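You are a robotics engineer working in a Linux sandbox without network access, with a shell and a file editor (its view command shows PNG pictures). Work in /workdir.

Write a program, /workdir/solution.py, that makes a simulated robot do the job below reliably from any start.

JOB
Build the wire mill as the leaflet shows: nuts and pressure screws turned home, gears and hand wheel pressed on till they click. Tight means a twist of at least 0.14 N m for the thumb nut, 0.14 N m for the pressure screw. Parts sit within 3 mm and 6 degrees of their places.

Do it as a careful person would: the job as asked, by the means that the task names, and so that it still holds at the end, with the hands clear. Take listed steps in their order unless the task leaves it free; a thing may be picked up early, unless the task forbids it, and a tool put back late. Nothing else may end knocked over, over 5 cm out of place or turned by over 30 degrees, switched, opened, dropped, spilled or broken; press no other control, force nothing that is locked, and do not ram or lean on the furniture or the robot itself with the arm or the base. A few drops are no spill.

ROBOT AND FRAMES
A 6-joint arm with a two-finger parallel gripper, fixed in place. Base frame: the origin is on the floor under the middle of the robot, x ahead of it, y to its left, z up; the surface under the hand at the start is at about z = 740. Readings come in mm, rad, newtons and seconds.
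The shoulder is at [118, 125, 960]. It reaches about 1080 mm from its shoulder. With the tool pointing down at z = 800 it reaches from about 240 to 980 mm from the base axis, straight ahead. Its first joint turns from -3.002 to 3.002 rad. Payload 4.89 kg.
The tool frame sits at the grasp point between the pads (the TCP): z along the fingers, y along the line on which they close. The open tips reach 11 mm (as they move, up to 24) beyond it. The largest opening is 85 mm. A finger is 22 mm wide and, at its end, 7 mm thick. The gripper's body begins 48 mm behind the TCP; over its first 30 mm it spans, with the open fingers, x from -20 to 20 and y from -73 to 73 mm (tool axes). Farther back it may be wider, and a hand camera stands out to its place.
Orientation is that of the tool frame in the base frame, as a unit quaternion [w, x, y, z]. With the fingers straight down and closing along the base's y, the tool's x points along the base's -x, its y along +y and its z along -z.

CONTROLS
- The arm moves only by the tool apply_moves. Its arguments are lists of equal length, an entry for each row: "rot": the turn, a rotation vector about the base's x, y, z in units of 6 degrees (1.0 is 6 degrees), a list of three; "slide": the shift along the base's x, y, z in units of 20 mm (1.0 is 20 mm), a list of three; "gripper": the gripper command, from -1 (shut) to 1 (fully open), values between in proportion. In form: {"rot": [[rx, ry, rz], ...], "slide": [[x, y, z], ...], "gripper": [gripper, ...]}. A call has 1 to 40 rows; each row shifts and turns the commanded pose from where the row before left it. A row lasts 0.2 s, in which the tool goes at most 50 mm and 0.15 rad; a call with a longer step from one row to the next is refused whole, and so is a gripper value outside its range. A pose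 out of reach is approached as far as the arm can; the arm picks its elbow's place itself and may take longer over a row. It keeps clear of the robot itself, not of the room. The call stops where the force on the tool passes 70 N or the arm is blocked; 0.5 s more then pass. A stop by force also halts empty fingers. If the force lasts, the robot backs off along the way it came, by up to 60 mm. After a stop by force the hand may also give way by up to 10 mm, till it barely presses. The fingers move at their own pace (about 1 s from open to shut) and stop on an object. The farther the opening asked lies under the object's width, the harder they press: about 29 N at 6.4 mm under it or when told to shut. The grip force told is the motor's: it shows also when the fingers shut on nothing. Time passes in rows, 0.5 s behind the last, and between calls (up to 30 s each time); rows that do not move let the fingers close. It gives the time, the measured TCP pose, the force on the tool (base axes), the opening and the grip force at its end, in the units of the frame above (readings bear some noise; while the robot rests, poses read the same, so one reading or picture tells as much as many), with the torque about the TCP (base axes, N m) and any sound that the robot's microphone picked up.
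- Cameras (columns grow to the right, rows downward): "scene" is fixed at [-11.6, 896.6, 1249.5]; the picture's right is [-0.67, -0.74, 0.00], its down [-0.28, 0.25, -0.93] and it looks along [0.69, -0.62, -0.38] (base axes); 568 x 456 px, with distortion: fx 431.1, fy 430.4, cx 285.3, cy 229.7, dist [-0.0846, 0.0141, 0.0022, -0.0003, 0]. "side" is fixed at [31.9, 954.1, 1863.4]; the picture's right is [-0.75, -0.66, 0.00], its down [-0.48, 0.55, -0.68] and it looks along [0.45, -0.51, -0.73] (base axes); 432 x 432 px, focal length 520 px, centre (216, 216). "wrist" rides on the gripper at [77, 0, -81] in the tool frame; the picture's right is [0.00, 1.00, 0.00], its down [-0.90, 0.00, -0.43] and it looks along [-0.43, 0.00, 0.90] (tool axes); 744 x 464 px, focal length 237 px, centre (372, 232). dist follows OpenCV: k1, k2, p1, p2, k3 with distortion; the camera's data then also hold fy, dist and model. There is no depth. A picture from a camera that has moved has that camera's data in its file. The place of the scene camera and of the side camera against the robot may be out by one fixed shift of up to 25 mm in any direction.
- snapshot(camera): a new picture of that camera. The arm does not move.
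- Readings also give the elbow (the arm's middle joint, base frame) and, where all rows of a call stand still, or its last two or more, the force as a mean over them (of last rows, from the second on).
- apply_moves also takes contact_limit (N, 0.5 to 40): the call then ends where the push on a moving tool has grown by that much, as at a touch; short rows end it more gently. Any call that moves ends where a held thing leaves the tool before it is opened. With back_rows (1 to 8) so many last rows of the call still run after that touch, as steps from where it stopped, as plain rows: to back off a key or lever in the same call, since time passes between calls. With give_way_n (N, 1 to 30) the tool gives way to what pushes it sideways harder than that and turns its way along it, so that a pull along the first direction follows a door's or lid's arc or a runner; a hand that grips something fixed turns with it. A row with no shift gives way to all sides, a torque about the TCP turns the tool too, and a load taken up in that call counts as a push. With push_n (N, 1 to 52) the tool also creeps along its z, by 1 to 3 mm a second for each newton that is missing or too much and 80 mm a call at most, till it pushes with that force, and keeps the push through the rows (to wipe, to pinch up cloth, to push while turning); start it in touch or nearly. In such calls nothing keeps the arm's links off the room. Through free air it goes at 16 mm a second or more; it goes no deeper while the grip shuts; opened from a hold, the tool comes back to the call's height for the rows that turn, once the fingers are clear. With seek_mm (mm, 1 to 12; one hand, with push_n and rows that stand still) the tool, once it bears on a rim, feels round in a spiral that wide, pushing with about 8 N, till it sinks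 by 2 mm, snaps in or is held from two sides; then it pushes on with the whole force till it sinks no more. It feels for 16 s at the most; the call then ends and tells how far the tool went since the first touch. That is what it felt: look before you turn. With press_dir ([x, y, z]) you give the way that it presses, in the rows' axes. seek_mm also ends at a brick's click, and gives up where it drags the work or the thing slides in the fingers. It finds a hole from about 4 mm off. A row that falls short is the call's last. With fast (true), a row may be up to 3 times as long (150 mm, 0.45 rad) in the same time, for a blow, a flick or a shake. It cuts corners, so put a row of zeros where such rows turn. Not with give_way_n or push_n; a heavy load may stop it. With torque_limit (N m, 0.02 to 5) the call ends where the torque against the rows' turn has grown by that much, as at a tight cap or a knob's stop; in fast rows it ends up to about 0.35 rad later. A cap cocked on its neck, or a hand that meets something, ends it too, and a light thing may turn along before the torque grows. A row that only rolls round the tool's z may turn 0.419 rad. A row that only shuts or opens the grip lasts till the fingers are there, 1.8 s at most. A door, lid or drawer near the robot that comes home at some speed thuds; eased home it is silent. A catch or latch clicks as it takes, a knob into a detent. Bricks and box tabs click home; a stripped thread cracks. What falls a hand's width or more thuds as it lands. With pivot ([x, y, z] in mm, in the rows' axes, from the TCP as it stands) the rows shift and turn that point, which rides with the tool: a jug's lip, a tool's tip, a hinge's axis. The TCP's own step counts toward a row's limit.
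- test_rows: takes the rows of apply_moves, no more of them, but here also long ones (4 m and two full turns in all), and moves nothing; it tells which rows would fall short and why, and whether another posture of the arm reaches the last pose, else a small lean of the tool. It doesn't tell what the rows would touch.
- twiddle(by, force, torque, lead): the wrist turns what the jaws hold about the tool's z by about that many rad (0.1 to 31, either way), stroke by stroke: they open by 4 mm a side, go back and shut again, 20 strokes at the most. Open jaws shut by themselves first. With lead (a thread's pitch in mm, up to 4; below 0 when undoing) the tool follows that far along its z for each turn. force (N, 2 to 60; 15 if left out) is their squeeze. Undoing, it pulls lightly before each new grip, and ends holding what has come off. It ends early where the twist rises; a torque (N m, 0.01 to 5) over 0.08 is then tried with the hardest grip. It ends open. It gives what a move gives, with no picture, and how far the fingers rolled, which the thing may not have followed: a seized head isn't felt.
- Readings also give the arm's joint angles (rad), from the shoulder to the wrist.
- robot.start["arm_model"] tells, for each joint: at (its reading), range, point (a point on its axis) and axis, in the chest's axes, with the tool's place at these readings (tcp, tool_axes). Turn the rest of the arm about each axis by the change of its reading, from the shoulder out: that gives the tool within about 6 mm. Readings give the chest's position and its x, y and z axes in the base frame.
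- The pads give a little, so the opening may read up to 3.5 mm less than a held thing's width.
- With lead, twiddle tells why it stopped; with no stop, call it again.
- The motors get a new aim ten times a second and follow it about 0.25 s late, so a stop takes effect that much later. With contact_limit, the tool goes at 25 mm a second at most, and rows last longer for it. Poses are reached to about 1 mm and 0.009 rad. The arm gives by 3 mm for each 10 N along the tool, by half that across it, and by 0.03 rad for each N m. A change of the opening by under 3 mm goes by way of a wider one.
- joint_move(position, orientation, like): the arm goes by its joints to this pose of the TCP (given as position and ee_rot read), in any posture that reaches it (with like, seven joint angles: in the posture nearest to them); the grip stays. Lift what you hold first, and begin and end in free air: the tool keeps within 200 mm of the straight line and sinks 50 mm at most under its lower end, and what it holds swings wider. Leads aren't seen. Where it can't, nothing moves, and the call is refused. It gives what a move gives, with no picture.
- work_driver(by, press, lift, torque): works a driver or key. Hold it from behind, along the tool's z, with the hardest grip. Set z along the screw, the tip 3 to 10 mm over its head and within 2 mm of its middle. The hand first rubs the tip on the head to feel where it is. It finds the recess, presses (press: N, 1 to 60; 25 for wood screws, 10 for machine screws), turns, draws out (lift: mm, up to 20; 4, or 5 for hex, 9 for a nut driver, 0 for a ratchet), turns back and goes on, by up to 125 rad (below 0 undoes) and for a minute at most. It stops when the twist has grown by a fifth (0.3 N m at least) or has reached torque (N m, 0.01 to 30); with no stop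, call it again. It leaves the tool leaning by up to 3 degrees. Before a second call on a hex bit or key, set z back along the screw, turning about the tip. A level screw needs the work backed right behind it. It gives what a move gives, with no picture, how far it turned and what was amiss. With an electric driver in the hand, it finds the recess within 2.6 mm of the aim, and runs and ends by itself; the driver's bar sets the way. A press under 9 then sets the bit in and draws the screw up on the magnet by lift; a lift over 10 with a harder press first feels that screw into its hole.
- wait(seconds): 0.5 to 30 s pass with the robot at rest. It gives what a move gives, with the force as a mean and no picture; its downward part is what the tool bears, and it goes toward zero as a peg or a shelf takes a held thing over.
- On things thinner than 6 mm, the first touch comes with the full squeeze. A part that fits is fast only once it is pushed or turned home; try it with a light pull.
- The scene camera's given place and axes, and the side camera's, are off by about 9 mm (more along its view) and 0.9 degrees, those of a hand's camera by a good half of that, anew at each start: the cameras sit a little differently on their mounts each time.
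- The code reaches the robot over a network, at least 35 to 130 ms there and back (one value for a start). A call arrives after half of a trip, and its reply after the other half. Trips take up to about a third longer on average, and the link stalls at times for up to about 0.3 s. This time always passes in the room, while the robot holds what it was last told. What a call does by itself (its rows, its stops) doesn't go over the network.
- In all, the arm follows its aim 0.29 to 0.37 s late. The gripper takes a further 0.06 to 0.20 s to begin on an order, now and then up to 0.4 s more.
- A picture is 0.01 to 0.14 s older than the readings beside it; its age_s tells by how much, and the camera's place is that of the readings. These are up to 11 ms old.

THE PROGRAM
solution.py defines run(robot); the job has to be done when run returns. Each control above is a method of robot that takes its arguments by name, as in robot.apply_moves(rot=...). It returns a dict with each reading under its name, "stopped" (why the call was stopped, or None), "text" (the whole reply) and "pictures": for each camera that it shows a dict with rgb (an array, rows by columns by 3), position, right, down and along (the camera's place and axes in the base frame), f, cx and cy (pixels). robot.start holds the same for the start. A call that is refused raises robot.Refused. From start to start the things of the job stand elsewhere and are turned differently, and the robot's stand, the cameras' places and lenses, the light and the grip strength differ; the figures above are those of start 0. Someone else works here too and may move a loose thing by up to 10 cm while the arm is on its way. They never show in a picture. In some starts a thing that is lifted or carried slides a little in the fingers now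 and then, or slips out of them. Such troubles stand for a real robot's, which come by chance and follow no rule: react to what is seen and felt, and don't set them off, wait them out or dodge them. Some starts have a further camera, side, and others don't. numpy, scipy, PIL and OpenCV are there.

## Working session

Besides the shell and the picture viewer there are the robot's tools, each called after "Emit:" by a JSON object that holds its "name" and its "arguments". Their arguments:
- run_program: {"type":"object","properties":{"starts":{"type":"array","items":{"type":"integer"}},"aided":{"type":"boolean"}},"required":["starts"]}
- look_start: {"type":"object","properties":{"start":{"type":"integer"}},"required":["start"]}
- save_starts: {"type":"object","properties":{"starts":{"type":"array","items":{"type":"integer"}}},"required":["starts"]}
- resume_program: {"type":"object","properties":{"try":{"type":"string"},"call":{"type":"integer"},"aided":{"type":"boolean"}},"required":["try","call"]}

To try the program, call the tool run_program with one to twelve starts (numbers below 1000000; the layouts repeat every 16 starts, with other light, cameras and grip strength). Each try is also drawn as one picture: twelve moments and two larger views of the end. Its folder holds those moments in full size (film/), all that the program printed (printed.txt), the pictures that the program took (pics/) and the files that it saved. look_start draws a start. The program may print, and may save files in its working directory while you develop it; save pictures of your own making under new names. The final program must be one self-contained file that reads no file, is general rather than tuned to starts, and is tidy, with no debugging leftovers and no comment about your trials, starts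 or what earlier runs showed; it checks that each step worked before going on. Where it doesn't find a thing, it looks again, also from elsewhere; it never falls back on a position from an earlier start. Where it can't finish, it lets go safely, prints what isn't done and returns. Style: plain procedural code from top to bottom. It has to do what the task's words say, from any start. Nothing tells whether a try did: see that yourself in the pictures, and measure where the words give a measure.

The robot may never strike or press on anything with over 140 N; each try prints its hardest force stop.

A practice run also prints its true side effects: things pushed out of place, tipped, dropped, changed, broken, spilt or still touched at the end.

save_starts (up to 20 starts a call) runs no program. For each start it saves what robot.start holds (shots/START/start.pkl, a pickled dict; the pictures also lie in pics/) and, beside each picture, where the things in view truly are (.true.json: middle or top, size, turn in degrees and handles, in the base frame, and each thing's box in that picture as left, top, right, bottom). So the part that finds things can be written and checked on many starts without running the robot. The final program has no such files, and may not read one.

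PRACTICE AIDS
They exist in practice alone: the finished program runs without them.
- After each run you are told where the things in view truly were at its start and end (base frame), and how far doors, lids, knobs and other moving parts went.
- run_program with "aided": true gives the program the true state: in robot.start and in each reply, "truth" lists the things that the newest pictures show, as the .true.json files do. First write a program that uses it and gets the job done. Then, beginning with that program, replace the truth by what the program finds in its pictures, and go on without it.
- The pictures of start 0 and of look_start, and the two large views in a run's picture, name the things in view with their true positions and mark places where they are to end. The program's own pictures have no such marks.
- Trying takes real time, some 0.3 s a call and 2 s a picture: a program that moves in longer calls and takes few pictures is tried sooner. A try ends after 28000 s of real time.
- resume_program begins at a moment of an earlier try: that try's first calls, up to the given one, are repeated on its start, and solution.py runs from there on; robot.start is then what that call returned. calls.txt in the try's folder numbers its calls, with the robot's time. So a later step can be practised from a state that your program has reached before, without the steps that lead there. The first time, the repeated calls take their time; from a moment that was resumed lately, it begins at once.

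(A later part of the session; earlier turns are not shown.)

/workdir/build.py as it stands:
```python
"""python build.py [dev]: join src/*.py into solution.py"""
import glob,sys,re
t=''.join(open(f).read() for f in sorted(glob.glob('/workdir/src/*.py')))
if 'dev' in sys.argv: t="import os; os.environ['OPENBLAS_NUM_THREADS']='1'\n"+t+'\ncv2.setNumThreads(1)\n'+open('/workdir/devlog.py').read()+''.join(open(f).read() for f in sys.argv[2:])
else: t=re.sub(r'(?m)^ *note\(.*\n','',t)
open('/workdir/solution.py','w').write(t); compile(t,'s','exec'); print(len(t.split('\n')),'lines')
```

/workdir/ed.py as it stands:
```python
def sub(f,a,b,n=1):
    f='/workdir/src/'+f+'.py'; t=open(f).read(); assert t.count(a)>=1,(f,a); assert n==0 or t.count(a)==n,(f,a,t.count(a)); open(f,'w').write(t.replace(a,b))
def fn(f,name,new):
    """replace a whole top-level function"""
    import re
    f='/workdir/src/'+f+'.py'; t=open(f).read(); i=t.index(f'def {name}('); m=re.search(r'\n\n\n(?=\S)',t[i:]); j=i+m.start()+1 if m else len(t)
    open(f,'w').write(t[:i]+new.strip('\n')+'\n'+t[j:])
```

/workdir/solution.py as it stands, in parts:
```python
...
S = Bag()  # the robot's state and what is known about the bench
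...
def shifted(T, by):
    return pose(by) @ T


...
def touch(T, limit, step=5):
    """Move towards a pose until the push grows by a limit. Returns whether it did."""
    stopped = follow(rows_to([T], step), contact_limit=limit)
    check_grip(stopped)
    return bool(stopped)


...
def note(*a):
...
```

Emit:
{"name": "run_program", "arguments": {"starts": [12,28,44,60,76,92,108,124,140,156,172,204], "aided": true}}

```text
start 12: the program ran to its end; ended at 174 s after 95 calls; force stops 0; side effects: none; picture: runs/026_start12/film.png
truly, at the start (base frame, mm): bronze bearing middle [1087.0, -112.0, 754.0], turned -165.0 degrees; bronze bearing middle [816.0, 96.0, 754.0], turned -70.0 degrees; red spring block middle [825.0, -14.0, 768.0], turned -59.0 degrees; red spring block middle [504.0, -210.0, 756.0], turned 60.0 degrees; black pressure block middle [950.0, -48.0, 763.0], turned 98.0 degrees; black pressure block middle [887.0, -273.0, 763.0], turned 9.0 degrees; grooved roll middle [907.0, 92.0, 772.0], turned -45.0 degrees; plain roll middle [964.0, 50.0, 772.0], turned -45.0 degrees; top plate middle [1071.0, -24.0, 777.0], turned -129.0 degrees; brass pinion middle [488.0, -437.0, 759.0], turned 98.0 degrees; black steel gear middle [520.0, -287.0, 767.0], turned -45.0 degrees; white nylon gear middle [478.0, -330.0, 767.0], turned -45.0 degrees; hand wheel middle [616.0, -314.0, 788.0], turned 135.0 degrees; thumb nut middle [799.0, -89.0, 759.0], turned -86.0 degrees; pressure screw middle [439.0, -281.0, 763.0], turned 143.0 degrees; thumb nut middle [855.0, -65.0, 759.0], turned 98.0 degrees
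truly, at the end (base frame, mm): bronze bearing middle [798.0, -222.0, 794.0], turned -135.0 degrees; bronze bearing middle [858.0, -162.0, 794.0], turned -135.0 degrees; red spring block middle [825.0, -14.0, 768.0], turned -59.0 degrees; red spring block middle [504.0, -210.0, 756.0], turned 60.0 degrees; black pressure block middle [950.0, -48.0, 763.0], turned 98.0 degrees; black pressure block middle [887.0, -273.0, 763.0], turned 9.0 degrees; grooved roll middle [907.0, 92.0, 772.0], turned -45.0 degrees; plain roll middle [964.0, 50.0, 772.0], turned -45.0 degrees; top plate middle [1071.0, -24.0, 777.0], turned -129.0 degrees; brass pinion middle [488.0, -437.0, 759.0], turned 98.0 degrees; black steel gear middle [520.0, -287.0, 767.0], turned -45.0 degrees; white nylon gear middle [478.0, -330.0, 767.0], turned -45.0 degrees; hand wheel middle [616.0, -314.0, 788.0], turned 135.0 degrees; thumb nut middle [799.0, -89.0, 759.0], turned -86.0 degrees; pressure screw middle [439.0, -281.0, 763.0], turned 143.0 degrees; thumb nut middle [855.0, -65.0, 759.0], turned 98.0 degrees
Stopped: practice stop. Not done: grooved roll, red block, red block, plain roll, black block, black block, top plate, thumb nut, thumb nut, white gear, black gear, hand wheel, pressure screw, pressure screw, pinion.

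start 28: the program ran to its end; ended at 158 s after 79 calls; force stops 0; side effects: none; picture: runs/026_start28/film.png
truly, at the start (base frame, mm): bronze bearing middle [1087.0, -112.0, 754.0], turned -165.0 degrees; bronze bearing middle [816.0, 97.0, 754.0], turned -70.0 degrees; red spring block middle [825.0, -13.0, 768.0], turned -59.0 degrees; red spring block middle [504.0, -210.0, 756.0], turned 60.0 degrees; black pressure block middle [950.0, -48.0, 763.0], turned 98.0 degrees; black pressure block middle [887.0, -273.0, 763.0], turned 9.0 degrees; grooved roll middle [907.0, 93.0, 772.0], turned -45.0 degrees; plain roll middle [964.0, 51.0, 772.0], turned -45.0 degrees; top plate middle [1071.0, -23.0, 777.0], turned -129.0 degrees; brass pinion middle [488.0, -437.0, 759.0], turned 98.0 degrees; black steel gear middle [520.0, -287.0, 767.0], turned -45.0 degrees; white nylon gear middle [478.0, -330.0, 767.0], turned -45.0 degrees; hand wheel middle [616.0, -314.0, 788.0], turned 135.0 degrees; thumb nut middle [799.0, -89.0, 759.0], turned -86.0 degrees; pressure screw middle [439.0, -281.0, 763.0], turned 143.0 degrees; thumb nut middle [855.0, -64.0, 759.0], turned 98.0 degrees
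truly, at the end (base frame, mm): bronze bearing middle [798.0, -221.0, 794.0], turned -135.0 degrees; bronze bearing middle [858.0, -162.0, 794.0], turned -135.0 degrees; red spring block middle [825.0, -13.0, 768.0], turned -59.0 degrees; red spring block middle [504.0, -210.0, 756.0], turned 60.0 degrees; black pressure block middle [950.0, -48.0, 763.0], turned 98.0 degrees; black pressure block middle [887.0, -273.0, 763.0], turned 9.0 degrees; grooved roll middle [907.0, 93.0, 772.0], turned -45.0 degrees; plain roll middle [964.0, 51.0, 772.0], turned -45.0 degrees; top plate middle [1071.0, -23.0, 777.0], turned -129.0 degrees; brass pinion middle [488.0, -437.0, 759.0], turned 98.0 degrees; black steel gear middle [520.0, -287.0, 767.0], turned -45.0 degrees; white nylon gear middle [478.0, -330.0, 767.0], turned -45.0 degrees; hand wheel middle [616.0, -314.0, 788.0], turned 135.0 degrees; thumb nut middle [799.0, -89.0, 759.0], turned -86.0 degrees; pressure screw middle [439.0, -281.0, 763.0], turned 143.0 degrees; thumb nut middle [855.0, -64.0, 759.0], turned 98.0 degrees
Stopped: practice stop. Not done: grooved roll, red block, red block, plain roll, black block, black block, top plate, thumb nut, thumb nut, white gear, black gear, hand wheel, pressure screw, pressure screw, pinion.

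start 44: the program ran to its end; ended at 157 s after 83 calls; force stops 0; side effects: none; picture: runs/026_start44/film.png
truly, at the start (base frame, mm): bronze bearing middle [1087.0, -112.0, 754.0], turned -165.0 degrees; bronze bearing middle [816.0, 97.0, 754.0], turned -70.0 degrees; red spring block middle [825.0, -13.0, 768.0], turned -59.0 degrees; red spring block middle [504.0, -210.0, 756.0], turned 60.0 degrees; black pressure block middle [950.0, -48.0, 763.0], turned 98.0 degrees; black pressure block middle [887.0, -273.0, 763.0], turned 9.0 degrees; grooved roll middle [907.0, 93.0, 772.0], turned -45.0 degrees; plain roll middle [964.0, 51.0, 772.0], turned -45.0 degrees; top plate middle [1071.0, -23.0, 777.0], turned -129.0 degrees; brass pinion middle [488.0, -437.0, 759.0], turned 98.0 degrees; black steel gear middle [520.0, -287.0, 767.0], turned -45.0 degrees; white nylon gear middle [478.0, -330.0, 767.0], turned -45.0 degrees; hand wheel middle [616.0, -314.0, 788.0], turned 135.0 degrees; thumb nut middle [799.0, -89.0, 759.0], turned -86.0 degrees; pressure screw middle [439.0, -281.0, 763.0], turned 143.0 degrees; thumb nut middle [855.0, -64.0, 759.0], turned 98.0 degrees
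truly, at the end (base frame, mm): bronze bearing middle [798.0, -222.0, 794.0], turned -135.0 degrees; bronze bearing middle [858.0, -162.0, 794.0], turned -135.0 degrees; red spring block middle [825.0, -13.0, 768.0], turned -59.0 degrees; red spring block middle [504.0, -210.0, 756.0], turned 60.0 degrees; black pressure block middle [950.0, -48.0, 763.0], turned 98.0 degrees; black pressure block middle [887.0, -273.0, 763.0], turned 9.0 degrees; grooved roll middle [907.0, 93.0, 772.0], turned -45.0 degrees; plain roll middle [964.0, 51.0, 772.0], turned -45.0 degrees; top plate middle [1071.0, -23.0, 777.0], turned -129.0 degrees; brass pinion middle [488.0, -437.0, 759.0], turned 98.0 degrees; black steel gear middle [520.0, -287.0, 767.0], turned -45.0 degrees; white nylon gear middle [478.0, -330.0, 767.0], turned -45.0 degrees; hand wheel middle [616.0, -314.0, 788.0], turned 135.0 degrees; thumb nut middle [799.0, -89.0, 759.0], turned -86.0 degrees; pressure screw middle [439.0, -281.0, 763.0], turned 143.0 degrees; thumb nut middle [855.0, -64.0, 759.0], turned 98.0 degrees
Stopped: practice stop. Not done: grooved roll, red block, red block, plain roll, black block, black block, top plate, thumb nut, thumb nut, white gear, black gear, hand wheel, pressure screw, pressure screw, pinion.

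start 60: the program ran to its end; ended at 176 s after 93 calls; force stops 0; side effects: none; picture: runs/026_start60/film.png
truly, at the start (base frame, mm): bronze bearing middle [1087.0, -112.0, 754.0], turned -165.0 degrees; bronze bearing middle [816.0, 97.0, 754.0], turned -70.0 degrees; red spring block middle [825.0, -13.0, 768.0], turned -59.0 degrees; red spring block middle [504.0, -210.0, 756.0], turned 60.0 degrees; black pressure block middle [950.0, -48.0, 763.0], turned 98.0 degrees; black pressure block middle [887.0, -273.0, 763.0], turned 9.0 degrees; grooved roll middle [907.0, 93.0, 772.0], turned -45.0 degrees; plain roll middle [964.0, 51.0, 772.0], turned -45.0 degrees; top plate middle [1071.0, -23.0, 777.0], turned -129.0 degrees; brass pinion middle [488.0, -437.0, 759.0], turned 98.0 degrees; black steel gear middle [520.0, -287.0, 767.0], turned -45.0 degrees; white nylon gear middle [478.0, -330.0, 767.0], turned -45.0 degrees; hand wheel middle [616.0, -314.0, 788.0], turned 135.0 degrees; thumb nut middle [799.0, -89.0, 759.0], turned -86.0 degrees; pressure screw middle [439.0, -281.0, 763.0], turned 143.0 degrees; thumb nut middle [855.0, -64.0, 759.0], turned 98.0 degrees
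truly, at the end (base frame, mm): bronze bearing middle [798.0, -221.0, 794.0], turned -135.0 degrees; bronze bearing middle [858.0, -162.0, 794.0], turned -135.0 degrees; red spring block middle [825.0, -13.0, 768.0], turned -59.0 degrees; red spring block middle [504.0, -210.0, 756.0], turned 60.0 degrees; black pressure block middle [950.0, -48.0, 763.0], turned 98.0 degrees; black pressure block middle [887.0, -273.0, 763.0], turned 9.0 degrees; grooved roll middle [907.0, 93.0, 772.0], turned -45.0 degrees; plain roll middle [964.0, 51.0, 772.0], turned -45.0 degrees; top plate middle [1071.0, -23.0, 777.0], turned -129.0 degrees; brass pinion middle [488.0, -437.0, 759.0], turned 98.0 degrees; black steel gear middle [520.0, -287.0, 767.0], turned -45.0 degrees; white nylon gear middle [478.0, -330.0, 767.0], turned -45.0 degrees; hand wheel middle [616.0, -314.0, 788.0], turned 135.0 degrees; thumb nut middle [799.0, -89.0, 759.0], turned -86.0 degrees; pressure screw middle [439.0, -281.0, 763.0], turned 143.0 degrees; thumb nut middle [855.0, -64.0, 759.0], turned 98.0 degrees
Stopped: practice stop. Not done: grooved roll, red block, red block, plain roll, black block, black block, top plate, thumb nut, thumb nut, white gear, black gear, hand wheel, pressure screw, pressure screw, pinion.

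start 76: the program ran to its end; ended at 193 s after 95 calls; force stops 0; side effects: none; picture: runs/026_start76/film.png
truly, at the start (base frame, mm): bronze bearing middle [1087.0, -112.0, 754.0], turned -165.0 degrees; bronze bearing middle [816.0, 97.0, 754.0], turned -70.0 degrees; red spring block middle [825.0, -13.0, 768.0], turned -59.0 degrees; red spring block middle [504.0, -210.0, 756.0], turned 60.0 degrees; black pressure block middle [950.0, -48.0, 763.0], turned 98.0 degrees; black pressure block middle [887.0, -273.0, 763.0], turned 9.0 degrees; grooved roll middle [907.0, 93.0, 772.0], turned -45.0 degrees; plain roll middle [964.0, 51.0, 772.0], turned -45.0 degrees; top plate middle [1071.0, -23.0, 777.0], turned -129.0 degrees; brass pinion middle [488.0, -437.0, 759.0], turned 98.0 degrees; black steel gear middle [520.0, -287.0, 767.0], turned -45.0 degrees; white nylon gear middle [478.0, -330.0, 767.0], turned -45.0 degrees; hand wheel middle [616.0, -314.0, 788.0], turned 135.0 degrees; thumb nut middle [799.0, -89.0, 759.0], turned -86.0 degrees; pressure screw middle [439.0, -281.0, 763.0], turned 143.0 degrees; thumb nut middle [855.0, -64.0, 759.0], turned 98.0 degrees
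truly, at the end (base frame, mm): bronze bearing middle [798.0, -221.0, 794.0], turned -135.0 degrees; bronze bearing middle [857.0, -162.0, 794.0], turned -135.0 degrees; red spring block middle [825.0, -13.0, 768.0], turned -59.0 degrees; red spring block middle [504.0, -210.0, 756.0], turned 60.0 degrees; black pressure block middle [950.0, -48.0, 763.0], turned 98.0 degrees; black pressure block middle [887.0, -273.0, 763.0], turned 9.0 degrees; grooved roll middle [907.0, 93.0, 772.0], turned -45.0 degrees; plain roll middle [964.0, 51.0, 772.0], turned -45.0 degrees; top plate middle [1071.0, -23.0, 777.0], turned -129.0 degrees; brass pinion middle [488.0, -437.0, 759.0], turned 98.0 degrees; black steel gear middle [520.0, -287.0, 767.0], turned -45.0 degrees; white nylon gear middle [478.0, -330.0, 767.0], turned -45.0 degrees; hand wheel middle [616.0, -314.0, 788.0], turned 135.0 degrees; thumb nut middle [776.0, -38.0, 759.0], turned -77.0 degrees; pressure screw middle [439.0, -281.0, 763.0], turned 143.0 degrees; thumb nut middle [855.0, -64.0, 759.0], turned 98.0 degrees
Stopped: practice stop. Not done: grooved roll, red block, red block, plain roll, black block, black block, top plate, thumb nut, thumb nut, white gear, black gear, hand wheel, pressure screw, pressure screw, pinion.

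start 92: the program ran to its end; ended at 157 s after 85 calls; force stops 0; side effects: none; picture: runs/026_start92/film.png
truly, at the start (base frame, mm): bronze bearing middle [1087.0, -112.0, 754.0], turned -165.0 degrees; bronze bearing middle [816.0, 97.0, 754.0], turned -70.0 degrees; red spring block middle [825.0, -13.0, 768.0], turned -59.0 degrees; red spring block middle [504.0, -210.0, 756.0], turned 60.0 degrees; black pressure block middle [950.0, -48.0, 763.0], turned 98.0 degrees; black pressure block middle [887.0, -273.0, 763.0], turned 9.0 degrees; grooved roll middle [907.0, 93.0, 772.0], turned -45.0 degrees; plain roll middle [964.0, 51.0, 772.0], turned -45.0 degrees; top plate middle [1071.0, -23.0, 777.0], turned -129.0 degrees; brass pinion middle [488.0, -437.0, 759.0], turned 98.0 degrees; black steel gear middle [520.0, -287.0, 767.0], turned -45.0 degrees; white nylon gear middle [478.0, -330.0, 767.0], turned -45.0 degrees; hand wheel middle [616.0, -314.0, 788.0], turned 135.0 degrees; thumb nut middle [799.0, -89.0, 759.0], turned -86.0 degrees; pressure screw middle [439.0, -281.0, 763.0], turned 143.0 degrees; thumb nut middle [855.0, -64.0, 759.0], turned 98.0 degrees
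truly, at the end (base frame, mm): bronze bearing middle [798.0, -222.0, 794.0], turned -135.0 degrees; bronze bearing middle [858.0, -162.0, 794.0], turned -135.0 degrees; red spring block middle [825.0, -13.0, 768.0], turned -59.0 degrees; red spring block middle [504.0, -210.0, 756.0], turned 60.0 degrees; black pressure block middle [950.0, -48.0, 763.0], turned 98.0 degrees; black pressure block middle [887.0, -273.0, 763.0], turned 9.0 degrees; grooved roll middle [907.0, 93.0, 772.0], turned -45.0 degrees; plain roll middle [964.0, 51.0, 772.0], turned -45.0 degrees; top plate middle [1071.0, -23.0, 777.0], turned -129.0 degrees; brass pinion middle [488.0, -437.0, 759.0], turned 98.0 degrees; black steel gear middle [520.0, -287.0, 767.0], turned -45.0 degrees; white nylon gear middle [478.0, -330.0, 767.0], turned -45.0 degrees; hand wheel middle [616.0, -314.0, 788.0], turned 135.0 degrees; thumb nut middle [799.0, -89.0, 759.0], turned -86.0 degrees; pressure screw middle [439.0, -281.0, 763.0], turned 143.0 degrees; thumb nut middle [855.0, -64.0, 759.0], turned 98.0 degrees
Stopped: practice stop. Not done: grooved roll, red block, red block, plain roll, black block, black block, top plate, thumb nut, thumb nut, white gear, black gear, hand wheel, pressure screw, pressure screw, pinion.

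start 108: the program ran to its end; ended at 163 s after 82 calls; force stops 0; side effects: none; picture: runs/026_start108/film.png
truly, at the start (base frame, mm): bronze bearing middle [1087.0, -112.0, 754.0], turned -165.0 degrees; bronze bearing middle [816.0, 96.0, 754.0], turned -70.0 degrees; red spring block middle [825.0, -14.0, 768.0], turned -59.0 degrees; red spring block middle [504.0, -210.0, 756.0], turned 60.0 degrees; black pressure block middle [950.0, -48.0, 763.0], turned 98.0 degrees; black pressure block middle [887.0, -273.0, 763.0], turned 9.0 degrees; grooved roll middle [907.0, 92.0, 772.0], turned -45.0 degrees; plain roll middle [964.0, 50.0, 772.0], turned -45.0 degrees; top plate middle [1071.0, -24.0, 777.0], turned -129.0 degrees; brass pinion middle [488.0, -437.0, 759.0], turned 98.0 degrees; black steel gear middle [520.0, -287.0, 767.0], turned -45.0 degrees; white nylon gear middle [478.0, -330.0, 767.0], turned -45.0 degrees; hand wheel middle [616.0, -314.0, 788.0], turned 135.0 degrees; thumb nut middle [799.0, -89.0, 759.0], turned -86.0 degrees; pressure screw middle [439.0, -281.0, 763.0], turned 143.0 degrees; thumb nut middle [855.0, -65.0, 759.0], turned 98.0 degrees
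truly, at the end (base frame, mm): bronze bearing middle [798.0, -222.0, 794.0], turned -135.0 degrees; bronze bearing middle [858.0, -162.0, 794.0], turned -135.0 degrees; red spring block middle [825.0, -14.0, 768.0], turned -59.0 degrees; red spring block middle [504.0, -210.0, 756.0], turned 60.0 degrees; black pressure block middle [950.0, -48.0, 763.0], turned 98.0 degrees; black pressure block middle [887.0, -273.0, 763.0], turned 9.0 degrees; grooved roll middle [907.0, 92.0, 772.0], turned -45.0 degrees; plain roll middle [964.0, 50.0, 772.0], turned -45.0 degrees; top plate middle [1071.0, -24.0, 777.0], turned -129.0 degrees; brass pinion middle [488.0, -437.0, 759.0], turned 98.0 degrees; black steel gear middle [520.0, -287.0, 767.0], turned -45.0 degrees; white nylon gear middle [478.0, -330.0, 767.0], turned -45.0 degrees; hand wheel middle [616.0, -314.0, 788.0], turned 135.0 degrees; thumb nut middle [799.0, -89.0, 759.0], turned -86.0 degrees; pressure screw middle [439.0, -281.0, 763.0], turned 143.0 degrees; thumb nut middle [855.0, -65.0, 759.0], turned 98.0 degrees
Stopped: practice stop. Not done: grooved roll, red block, red block, plain roll, black block, black block, top plate, thumb nut, thumb nut, white gear, black gear, hand wheel, pressure screw, pressure screw, pinion.

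start 124: the program ran to its end; ended at 168 s after 85 calls; force stops 0; side effects: none; picture: runs/026_start124/film.png
truly, at the start (base frame, mm): bronze bearing middle [1087.0, -112.0, 754.0], turned -165.0 degrees; bronze bearing middle [816.0, 97.0, 754.0], turned -70.0 degrees; red spring block middle [825.0, -13.0, 768.0], turned -59.0 degrees; red spring block middle [504.0, -210.0, 756.0], turned 60.0 degrees; black pressure block middle [950.0, -48.0, 763.0], turned 98.0 degrees; black pressure block middle [887.0, -273.0, 763.0], turned 9.0 degrees; grooved roll middle [907.0, 93.0, 772.0], turned -45.0 degrees; plain roll middle [964.0, 51.0, 772.0], turned -45.0 degrees; top plate middle [1071.0, -23.0, 777.0], turned -129.0 degrees; brass pinion middle [488.0, -437.0, 759.0], turned 98.0 degrees; black steel gear middle [520.0, -287.0, 767.0], turned -45.0 degrees; white nylon gear middle [478.0, -330.0, 767.0], turned -45.0 degrees; hand wheel middle [616.0, -314.0, 788.0], turned 135.0 degrees; thumb nut middle [799.0, -89.0, 759.0], turned -86.0 degrees; pressure screw middle [439.0, -281.0, 763.0], turned 143.0 degrees; thumb nut middle [855.0, -64.0, 759.0], turned 98.0 degrees
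truly, at the end (base frame, mm): bronze bearing middle [798.0, -221.0, 794.0], turned -135.0 degrees; bronze bearing middle [858.0, -162.0, 794.0], turned -135.0 degrees; red spring block middle [825.0, -13.0, 768.0], turned -59.0 degrees; red spring block middle [504.0, -210.0, 756.0], turned 60.0 degrees; black pressure block middle [950.0, -48.0, 763.0], turned 98.0 degrees; black pressure block middle [887.0, -273.0, 763.0], turned 9.0 degrees; grooved roll middle [907.0, 93.0, 772.0], turned -45.0 degrees; plain roll middle [964.0, 51.0, 772.0], turned -45.0 degrees; top plate middle [1071.0, -23.0, 777.0], turned -129.0 degrees; brass pinion middle [488.0, -437.0, 759.0], turned 98.0 degrees; black steel gear middle [520.0, -287.0, 767.0], turned -45.0 degrees; white nylon gear middle [478.0, -330.0, 767.0], turned -45.0 degrees; hand wheel middle [616.0, -314.0, 788.0], turned 135.0 degrees; thumb nut middle [799.0, -89.0, 759.0], turned -86.0 degrees; pressure screw middle [439.0, -281.0, 763.0], turned 143.0 degrees; thumb nut middle [855.0, -64.0, 759.0], turned 98.0 degrees
Stopped: practice stop. Not done: grooved roll, red block, red block, plain roll, black block, black block, top plate, thumb nut, thumb nut, white gear, black gear, hand wheel, pressure screw, pressure screw, pinion.

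start 140: the program ran to its end; ended at 158 s after 81 calls; force stops 0; side effects: none; picture: runs/026_start140/film.png
truly, at the start (base frame, mm): bronze bearing middle [1087.0, -112.0, 754.0], turned -165.0 degrees; bronze bearing middle [816.0, 97.0, 754.0], turned -70.0 degrees; red spring block middle [825.0, -13.0, 768.0], turned -59.0 degrees; red spring block middle [504.0, -210.0, 756.0], turned 60.0 degrees; black pressure block middle [950.0, -48.0, 763.0], turned 98.0 degrees; black pressure block middle [887.0, -273.0, 763.0], turned 9.0 degrees; grooved roll middle [907.0, 93.0, 772.0], turned -45.0 degrees; plain roll middle [964.0, 51.0, 772.0], turned -45.0 degrees; top plate middle [1071.0, -23.0, 777.0], turned -129.0 degrees; brass pinion middle [488.0, -437.0, 759.0], turned 98.0 degrees; black steel gear middle [520.0, -287.0, 767.0], turned -45.0 degrees; white nylon gear middle [478.0, -330.0, 767.0], turned -45.0 degrees; hand wheel middle [616.0, -314.0, 788.0], turned 135.0 degrees; thumb nut middle [799.0, -89.0, 759.0], turned -86.0 degrees; pressure screw middle [439.0, -281.0, 763.0], turned 143.0 degrees; thumb nut middle [855.0, -64.0, 759.0], turned 98.0 degrees
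truly, at the end (base frame, mm): bronze bearing middle [798.0, -221.0, 794.0], turned -135.0 degrees; bronze bearing middle [857.0, -162.0, 794.0], turned -135.0 degrees; red spring block middle [825.0, -13.0, 768.0], turned -59.0 degrees; red spring block middle [504.0, -210.0, 756.0], turned 60.0 degrees; black pressure block middle [950.0, -48.0, 763.0], turned 98.0 degrees; black pressure block middle [887.0, -273.0, 763.0], turned 9.0 degrees; grooved roll middle [907.0, 93.0, 772.0], turned -45.0 degrees; plain roll middle [964.0, 51.0, 772.0], turned -45.0 degrees; top plate middle [1071.0, -23.0, 777.0], turned -129.0 degrees; brass pinion middle [488.0, -437.0, 759.0], turned 98.0 degrees; black steel gear middle [520.0, -287.0, 767.0], turned -45.0 degrees; white nylon gear middle [478.0, -330.0, 767.0], turned -45.0 degrees; hand wheel middle [616.0, -314.0, 788.0], turned 135.0 degrees; thumb nut middle [799.0, -89.0, 759.0], turned -86.0 degrees; pressure screw middle [439.0, -281.0, 763.0], turned 143.0 degrees; thumb nut middle [855.0, -64.0, 759.0], turned 98.0 degrees
Stopped: practice stop. Not done: grooved roll, red block, red block, plain roll, black block, black block, top plate, thumb nut, thumb nut, white gear, black gear, hand wheel, pressure screw, pressure screw, pinion.

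start 156: the program ran to its end; ended at 165 s after 85 calls; force stops 0; side effects: none; picture: runs/026_start156/film.png
truly, at the start (base frame, mm): bronze bearing middle [1087.0, -112.0, 754.0], turned -165.0 degrees; bronze bearing middle [816.0, 96.0, 754.0], turned -70.0 degrees; red spring block middle [825.0, -14.0, 768.0], turned -59.0 degrees; red spring block middle [504.0, -210.0, 756.0], turned 60.0 degrees; black pressure block middle [950.0, -48.0, 763.0], turned 98.0 degrees; black pressure block middle [887.0, -273.0, 763.0], turned 9.0 degrees; grooved roll middle [907.0, 92.0, 772.0], turned -45.0 degrees; plain roll middle [964.0, 50.0, 772.0], turned -45.0 degrees; top plate middle [1071.0, -24.0, 777.0], turned -129.0 degrees; brass pinion middle [488.0, -437.0, 759.0], turned 98.0 degrees; black steel gear middle [520.0, -287.0, 767.0], turned -45.0 degrees; white nylon gear middle [478.0, -330.0, 767.0], turned -45.0 degrees; hand wheel middle [616.0, -314.0, 788.0], turned 135.0 degrees; thumb nut middle [799.0, -89.0, 759.0], turned -86.0 degrees; pressure screw middle [439.0, -281.0, 763.0], turned 143.0 degrees; thumb nut middle [855.0, -65.0, 759.0], turned 98.0 degrees
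truly, at the end (base frame, mm): bronze bearing middle [799.0, -221.0, 794.0], turned -135.0 degrees; bronze bearing middle [858.0, -162.0, 794.0], turned -135.0 degrees; red spring block middle [825.0, -14.0, 768.0], turned -59.0 degrees; red spring block middle [504.0, -210.0, 756.0], turned 60.0 degrees; black pressure block middle [950.0, -48.0, 763.0], turned 98.0 degrees; black pressure block middle [887.0, -273.0, 763.0], turned 9.0 degrees; grooved roll middle [907.0, 92.0, 772.0], turned -45.0 degrees; plain roll middle [964.0, 50.0, 772.0], turned -45.0 degrees; top plate middle [1071.0, -24.0, 777.0], turned -129.0 degrees; brass pinion middle [488.0, -437.0, 759.0], turned 98.0 degrees; black steel gear middle [520.0, -287.0, 767.0], turned -45.0 degrees; white nylon gear middle [478.0, -330.0, 767.0], turned -45.0 degrees; hand wheel middle [616.0, -314.0, 788.0], turned 135.0 degrees; thumb nut middle [799.0, -89.0, 759.0], turned -86.0 degrees; pressure screw middle [439.0, -281.0, 763.0], turned 143.0 degrees; thumb nut middle [855.0, -65.0, 759.0], turned 98.0 degrees
Stopped: practice stop. Not done: grooved roll, red block, red block, plain roll, black block, black block, top plate, thumb nut, thumb nut, white gear, black gear, hand wheel, pressure screw, pressure screw, pinion.

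start 172: the program ran to its end; ended at 177 s after 90 calls; force stops 0; side effects: none; picture: runs/026_start172/film.png
truly, at the start (base frame, mm): bronze bearing middle [1087.0, -112.0, 754.0], turned -165.0 degrees; bronze bearing middle [816.0, 96.0, 754.0], turned -70.0 degrees; red spring block middle [825.0, -14.0, 768.0], turned -59.0 degrees; red spring block middle [504.0, -210.0, 756.0], turned 60.0 degrees; black pressure block middle [950.0, -48.0, 763.0], turned 98.0 degrees; black pressure block middle [887.0, -273.0, 763.0], turned 9.0 degrees; grooved roll middle [907.0, 92.0, 772.0], turned -45.0 degrees; plain roll middle [964.0, 50.0, 772.0], turned -45.0 degrees; top plate middle [1071.0, -24.0, 777.0], turned -129.0 degrees; brass pinion middle [488.0, -437.0, 759.0], turned 98.0 degrees; black steel gear middle [520.0, -287.0, 767.0], turned -45.0 degrees; white nylon gear middle [478.0, -330.0, 767.0], turned -45.0 degrees; hand wheel middle [616.0, -314.0, 788.0], turned 135.0 degrees; thumb nut middle [799.0, -89.0, 759.0], turned -86.0 degrees; pressure screw middle [439.0, -281.0, 763.0], turned 143.0 degrees; thumb nut middle [855.0, -65.0, 759.0], turned 98.0 degrees
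truly, at the end (base frame, mm): bronze bearing middle [798.0, -221.0, 794.0], turned -135.0 degrees; bronze bearing middle [858.0, -162.0, 794.0], turned -135.0 degrees; red spring block middle [825.0, -14.0, 768.0], turned -59.0 degrees; red spring block middle [504.0, -210.0, 756.0], turned 60.0 degrees; black pressure block middle [950.0, -48.0, 763.0], turned 98.0 degrees; black pressure block middle [887.0, -273.0, 763.0], turned 9.0 degrees; grooved roll middle [907.0, 92.0, 772.0], turned -45.0 degrees; plain roll middle [964.0, 50.0, 772.0], turned -45.0 degrees; top plate middle [1071.0, -24.0, 777.0], turned -129.0 degrees; brass pinion middle [488.0, -437.0, 759.0], turned 98.0 degrees; black steel gear middle [520.0, -287.0, 767.0], turned -45.0 degrees; white nylon gear middle [478.0, -330.0, 767.0], turned -45.0 degrees; hand wheel middle [616.0, -314.0, 788.0], turned 135.0 degrees; thumb nut middle [799.0, -89.0, 759.0], turned -86.0 degrees; pressure screw middle [439.0, -281.0, 763.0], turned 143.0 degrees; thumb nut middle [855.0, -65.0, 759.0], turned 98.0 degrees
Stopped: practice stop. Not done: grooved roll, red block, red block, plain roll, black block, black block, top plate, thumb nut, thumb nut, white gear, black gear, hand wheel, pressure screw, pressure screw, pinion.

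start 204: the program ran to its end; ended at 162 s after 81 calls; force stops 0; side effects: none; picture: runs/026_start204/film.png
truly, at the start (base frame, mm): bronze bearing middle [1087.0, -112.0, 754.0], turned -165.0 degrees; bronze bearing middle [816.0, 97.0, 754.0], turned -70.0 degrees; red spring block middle [825.0, -13.0, 768.0], turned -59.0 degrees; red spring block middle [504.0, -210.0, 756.0], turned 60.0 degrees; black pressure block middle [950.0, -48.0, 763.0], turned 98.0 degrees; black pressure block middle [887.0, -273.0, 763.0], turned 9.0 degrees; grooved roll middle [907.0, 93.0, 772.0], turned -45.0 degrees; plain roll middle [964.0, 51.0, 772.0], turned -45.0 degrees; top plate middle [1071.0, -23.0, 777.0], turned -129.0 degrees; brass pinion middle [488.0, -437.0, 759.0], turned 98.0 degrees; black steel gear middle [520.0, -287.0, 767.0], turned -45.0 degrees; white nylon gear middle [478.0, -330.0, 767.0], turned -45.0 degrees; hand wheel middle [616.0, -314.0, 788.0], turned 135.0 degrees; thumb nut middle [799.0, -89.0, 759.0], turned -86.0 degrees; pressure screw middle [439.0, -281.0, 763.0], turned 143.0 degrees; thumb nut middle [855.0, -64.0, 759.0], turned 98.0 degrees
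truly, at the end (base frame, mm): bronze bearing middle [798.0, -221.0, 794.0], turned -135.0 degrees; bronze bearing middle [858.0, -162.0, 794.0], turned -135.0 degrees; red spring block middle [825.0, -13.0, 768.0], turned -59.0 degrees; red spring block middle [504.0, -210.0, 756.0], turned 60.0 degrees; black pressure block middle [950.0, -48.0, 763.0], turned 98.0 degrees; black pressure block middle [887.0, -273.0, 763.0], turned 9.0 degrees; grooved roll middle [907.0, 93.0, 772.0], turned -45.0 degrees; plain roll middle [964.0, 51.0, 772.0], turned -45.0 degrees; top plate middle [1071.0, -23.0, 777.0], turned -129.0 degrees; brass pinion middle [488.0, -437.0, 759.0], turned 98.0 degrees; black steel gear middle [520.0, -287.0, 767.0], turned -45.0 degrees; white nylon gear middle [478.0, -330.0, 767.0], turned -45.0 degrees; hand wheel middle [616.0, -314.0, 788.0], turned 135.0 degrees; thumb nut middle [799.0, -89.0, 759.0], turned -86.0 degrees; pressure screw middle [439.0, -281.0, 763.0], turned 143.0 degrees; thumb nut middle [855.0, -64.0, 759.0], turned 98.0 degrees
Stopped: practice stop. Not done: grooved roll, red block, red block, plain roll, black block, black block, top plate, thumb nut, thumb nut, white gear, black gear, hand wheel, pressure screw, pressure screw, pinion.
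```

```bash
cd /workdir; for d in runs/026_start*; do echo $d leant $(grep -c leant $d/replies.txt) $(grep -E "gripped bearing 40" $d/log.txt | cut -d' ' -f5-); grep -E "TROUBLE|bumped" $d/log.txt | cut -c1-150; done; sed -n '/STEP 1 /,$p' runs/026_start76/log.txt | cut -c1-170 | head -30; cat src/h_steps.py
```

```text
runs/026_start108 leant 0 gripped bearing 40.50 40.80 [-0.42,0.24,-0.02]
runs/026_start12 leant 0 gripped bearing 40.50 40.70 [-0.5,-0.65,-0.34]
runs/026_start124 leant 0 gripped bearing 40.50 40.80 [-0.17,-0.26,0.31]
runs/026_start140 leant 0 gripped bearing 40.50 40.80 [0.39,-0.54,-0.29]
runs/026_start156 leant 0 gripped bearing 40.50 40.80 [-0.59,-1.0,0.53]
runs/026_start172 leant 0 gripped bearing 40.50 41.00 [-0.43,-0.37,-0.39]
runs/026_start204 leant 0 gripped bearing 40.50 40.90 [0.33,0.84,0.94]
runs/026_start28 leant 0 gripped bearing 40.50 40.60 [0.25,-0.38,0.01]
runs/026_start44 leant 0 gripped bearing 40.50 40.80 [0.69,0.11,0.2]
runs/026_start60 leant 0 gripped bearing 40.50 40.70 [-1.2,0.1,0.4]
runs/026_start76 leant 0 gripped bearing 40.50 40.80 [0.05,-0.12,-0.04]
  87.0 #38 p17 TROUBLE the bearing slipped out of the fingers
runs/026_start92 leant 0 gripped bearing 40.50 41.10 [0.23,0.26,-0.5]
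 139.6 #63 p23 STEP 1 bearing
   cpu 53 real 328
 139.6 #63 p23 plan bearing False 40.50 55.50 9.17 0.00 28.00 12.50 <[126.6,239.6,1.4] z[0.3,-0.18,0.94] x[0.51,0.86,-0.0]>
 143.9 #65 p24 confirm bearing 0.69 [0.69,0.57] 2.64 1.00 0.37 False <[126.5,239.5,1.4] z[0.3,-0.18,0.94] x[0.51,0.86,-0.0]>
      err [-0.75,-0.15,-0.58] tilt 21
 143.9 #65 p24 there top plate 1 3.10 0.95 0.37
 149.8 #68 p24 gripped bearing 40.50 40.80 [0.05,-0.12,-0.04]
 154.7 #71 p25 inhand bearing [0.55,0.64,0.65,0.43,0.64] [1.0,0.4,-0.9,1.8,0.6,5.6] False <[-119.2,-10.0,34.7] z[0.33,0.17,0.93] x[0.36,0.89,-0.29]>
      err [0.47,-0.12,-0.3] tilt 22
 161.2 #75 p25 plan bearing True 22.60 37.60 1.49 2.50 0.00 0.00 <[-124.1,-11.9,8.4] z[0.0,-0.0,1.0] x[0.5,0.86,-0.0]>
 164.2 #77 p26 confirm bearing 0.73 [0.73,0.61] 2.75 0.98 2.88 False <[-121.3,-11.5,8.4] z[-0.0,0.0,1.0] x[0.51,0.86,-0.0]>
      err [-0.25,-0.16,0.38] tilt 0
 164.2 #77 p26 there red block 1 3.04 1.00 0.58
 164.2 #77 p26 there thumb nut 1 2.50 1.00 0.65
 164.2 #77 p26 there thumb nut 1 2.59 0.99 0.84
 169.1 #80 p26 gripped bearing 22.60 22.70 [-0.38,0.28,0.17]
 173.2 #83 p27 inhand bearing [0.75,0.75,0.53,0.47,0.75] [-0.08,-0.08,-0.34,0.03,-0.44,0.12] True <[-0.5,-41.5,148.2] z[-0.0,-0.0,1.0] x[-0.01,1.0,0.0]>
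      err [0.38,-0.45,0.14] tilt 1
 181.0 #89 p27 entered False 70.55 [0.57,-0.0,-0.1]
 184.5 #90 p27 deep False 1.95 2.50 [-0.42,0.14,-0.9]
 191.1 #94 p28 seated bearing 1 [0.7,0.7] 2.68 0.62 [0.15,-0.26,0.53] 0.40
      true [-0.1,-41.7,42.0] tilt 0 [-0.1,41.7,42.0] tilt 0
 191.1 #94 p28 STEP 2 grooved roll
   cpu 57 real 398
 191.1 #94 p28 CRASH Traceback (most recent call last): |   File "solution.py", line 2122, in run |     carry_out(step) |     ~~~~~~~~~^^^^^^ |   File "solution.py", line
 192.5 #95 p28 END cpu 57 real 399


# ---------------------------------------------------------------- the leaflet's steps

def make_step(name, place, entry, lead, lean, way=-Z, across=0 * X, drop=0, R=np.eye(3), fasten=None, sink=0):
    """A part goes along way to its place. It meets the mill at entry mm from there and starts lead mm before that.
    The hand may lean so far, must not close along across, and may let go by drop mm early.
    A thread takes the part on by sink mm."""
    return Bag(name=name, pose=pose(place, R), entry=entry, lead=lead, lean=lean, way=way, across=across, drop=drop,
               fasten=fasten, sink=sink, part=None, turns=0)


LEVEL, SQUARE = turn(X, 90), turn(Z, 90)
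CRADLED = {"grooved roll": (-145, 275, 19.6), "plain roll": (-75, 275, 19.6), "black gear": (-150, -285, 15.6),
           "white gear": (-150, -345, 15.6), "hand wheel": (-63.4, -221, 36)}
STEPS = [*[make_step("bearing", (0, y, 42), 76.8, 30, 8, across=X, drop=3, R=SQUARE) for y in (42, -42)],
         make_step("grooved roll", (0, 0, 51), 16, 90, 8, R=LEVEL),
         *[make_step("red block", (0, y, 67), 59.7, 30, 15, across=X, drop=5, R=SQUARE) for y in (42, -42)],
         make_step("plain roll", (0, 0, 84), 16, 56, 8, R=LEVEL),
         *[make_step("black block", (0, y, 95), 26.8, 30, 15, across=X, drop=8, R=SQUARE) for y in (42, -42)],
         make_step("top plate", (0, 0, 121), 25, 12, 30),
         *[make_step("thumb nut", (y / 2, y, 133.8), 9, 12, 15, fasten="turn", sink=6) for y in (42, -42)],
         make_step("white gear", (0, -61.5, 84), 14.5, 12, 46, way=Y, drop=5, R=LEVEL, fasten="press"),
         make_step("black gear", (0, -61.5, 51), 18.4, 28, 46, way=Y, drop=10, R=LEVEL, fasten="press"),
         make_step("hand wheel", (0, -79.2, 51), 17, 12, 46, way=Y, drop=5, R=LEVEL, fasten="press"),
         *[make_step("pressure screw", (0, y, 155.6), 5.8, 12, 38, across=Y, fasten="turn", sink=8.1)
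           for y in (42, -42)],
         make_step("pinion", (0, 0, 160.5), 17.5, 12, 30)]
```

```bash
cd /workdir && python build.py && awk 'length>120' solution.py | wc -l; grep -nEi "note\(|debug|trial|truth|pickle|open\(|TODO|start [0-9]|print\(" solution.py; python - <<'E'
import ast,re
src=open('solution.py').read(); t=ast.parse(src)
names=[n.id for n in ast.walk(t) if isinstance(n,ast.Name) and isinstance(n.ctx,ast.Load)]
for n in t.body:
    if isinstance(n,ast.FunctionDef):
        if n.name not in names and n.name!='run': print('unused function',n.name)
        st={x.id for x in ast.walk(n) if isinstance(x,ast.Name) and isinstance(x.ctx,ast.Store)}|{a.arg for a in n.args.args}
        ld={x.id for x in ast.walk(n) if isinstance(x,ast.Name) and isinstance(x.ctx,ast.Load)}
        if st-ld-{'_'}: print(n.name,'unused',st-ld-{'_'})
    if isinstance(n,ast.Assign):
        for x in ast.walk(n.targets[0]):
            if isinstance(x,ast.Name) and x.id not in names: print('unused global',x.id)
    if isinstance(n,(ast.Import,ast.ImportFrom)):
        for a in n.names:
            if (a.asname or a.name) not in names: print('unused import',a.name)
import collections
print([k for k,v in collections.Counter(n.name for n in t.body if isinstance(n,ast.FunctionDef)).items() if v>1])
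E
grep -n "#" solution.py | grep -v "^[0-9]*:# ---" | cut -c1-150; grep -n -B1 -A3 "met = touch" solution.py
```

```text
2104 lines
0
1183:def footprint(thing):
1204:            cells, tops = footprint(thing)
2082:        print(f"Could not put the part back: {error}.")
2102:        print(f"Stopped: {error}. Not done: {', '.join(step.name for step in STEPS[done:])}.")
press_home unused {'met'}
[]
15:# Poses are 4x4 matrices in mm. Once the mill is found, all of them are in the mill's frame: the origin is
16:# under the middle of the mill on the mat, x points away from the robot and y runs along the rolls.
20:S = Bag()  # the robot's state and what is known about the bench
86:GIRTHS = np.float32([48, 54, 45, 60])  # the radii of the wrist's three links and of the forearm
183:# A shape is a set of convex solids, with points along its sharp edges and along the axes of its round sides.
699:SEAT = np.repeat([4, 0.015], 3)  # how far a camera may sit off its given place, in mm and rad
1267:HOVER = 58  # how far back from a grasp the hand stops to look
1473:EYE = np.array([77.0, 0, -81])  # the wrist camera's place on the tool
1679:    if agreement(s, was, [view], thing)[0] < 40:  # the mill hides it
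1758:GIVE = 0.3  # how far the arm gives along the tool, in mm for each N
1833-        first = min(max(6, way_left(step) - step.entry + 6), way_left(step) - drop)
1834:        met = touch(shifted(S.tool, step.way * first), 4, 2)
1835-        if way_left(step) < step.entry - 3.5:
1836:            met = touch(shifted(S.tool, step.way * (way_left(step) - drop)), 8)
1837-            if not met or way_left(step) < drop + 2.5:
1838-                return True
1839-        seek(step, 3, drop)
--
1942-        if "snap" not in S.heard:
1943:            met = touch(shifted(home, 3 * Y), limit, 1)
1944-    go(start, step=6)
1945-    go(shifted(start, (0, -8, 40)), step=14)
1946-    if "snap" not in S.heard:
```

```bash
cd /workdir && cat > tmp/e1.py <<'E'
from ed import *
sub('j_work','''        met = touch(shifted(S.tool, step.way * first), 4, 2)
        note('entered', met, way_left''','''        touch(shifted(S.tool, step.way * first), 4, 2)
        note('entered', way_left''')
sub('j_work','''            met = touch(shifted(home, 3 * Y), limit, 1)
            note('press', limit, met,''','''            touch(shifted(home, 3 * Y), limit, 1)
            note('press', limit,''')
E
PYTHONPATH=. python tmp/e1.py; python build.py && cp -r src tmp/src_v027 && cp solution.py tmp/solution_v027.py && md5sum solution.py
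```

```text
2104 lines
51e1ae255e3c206e80c6032ad978fdb3  solution.py
```

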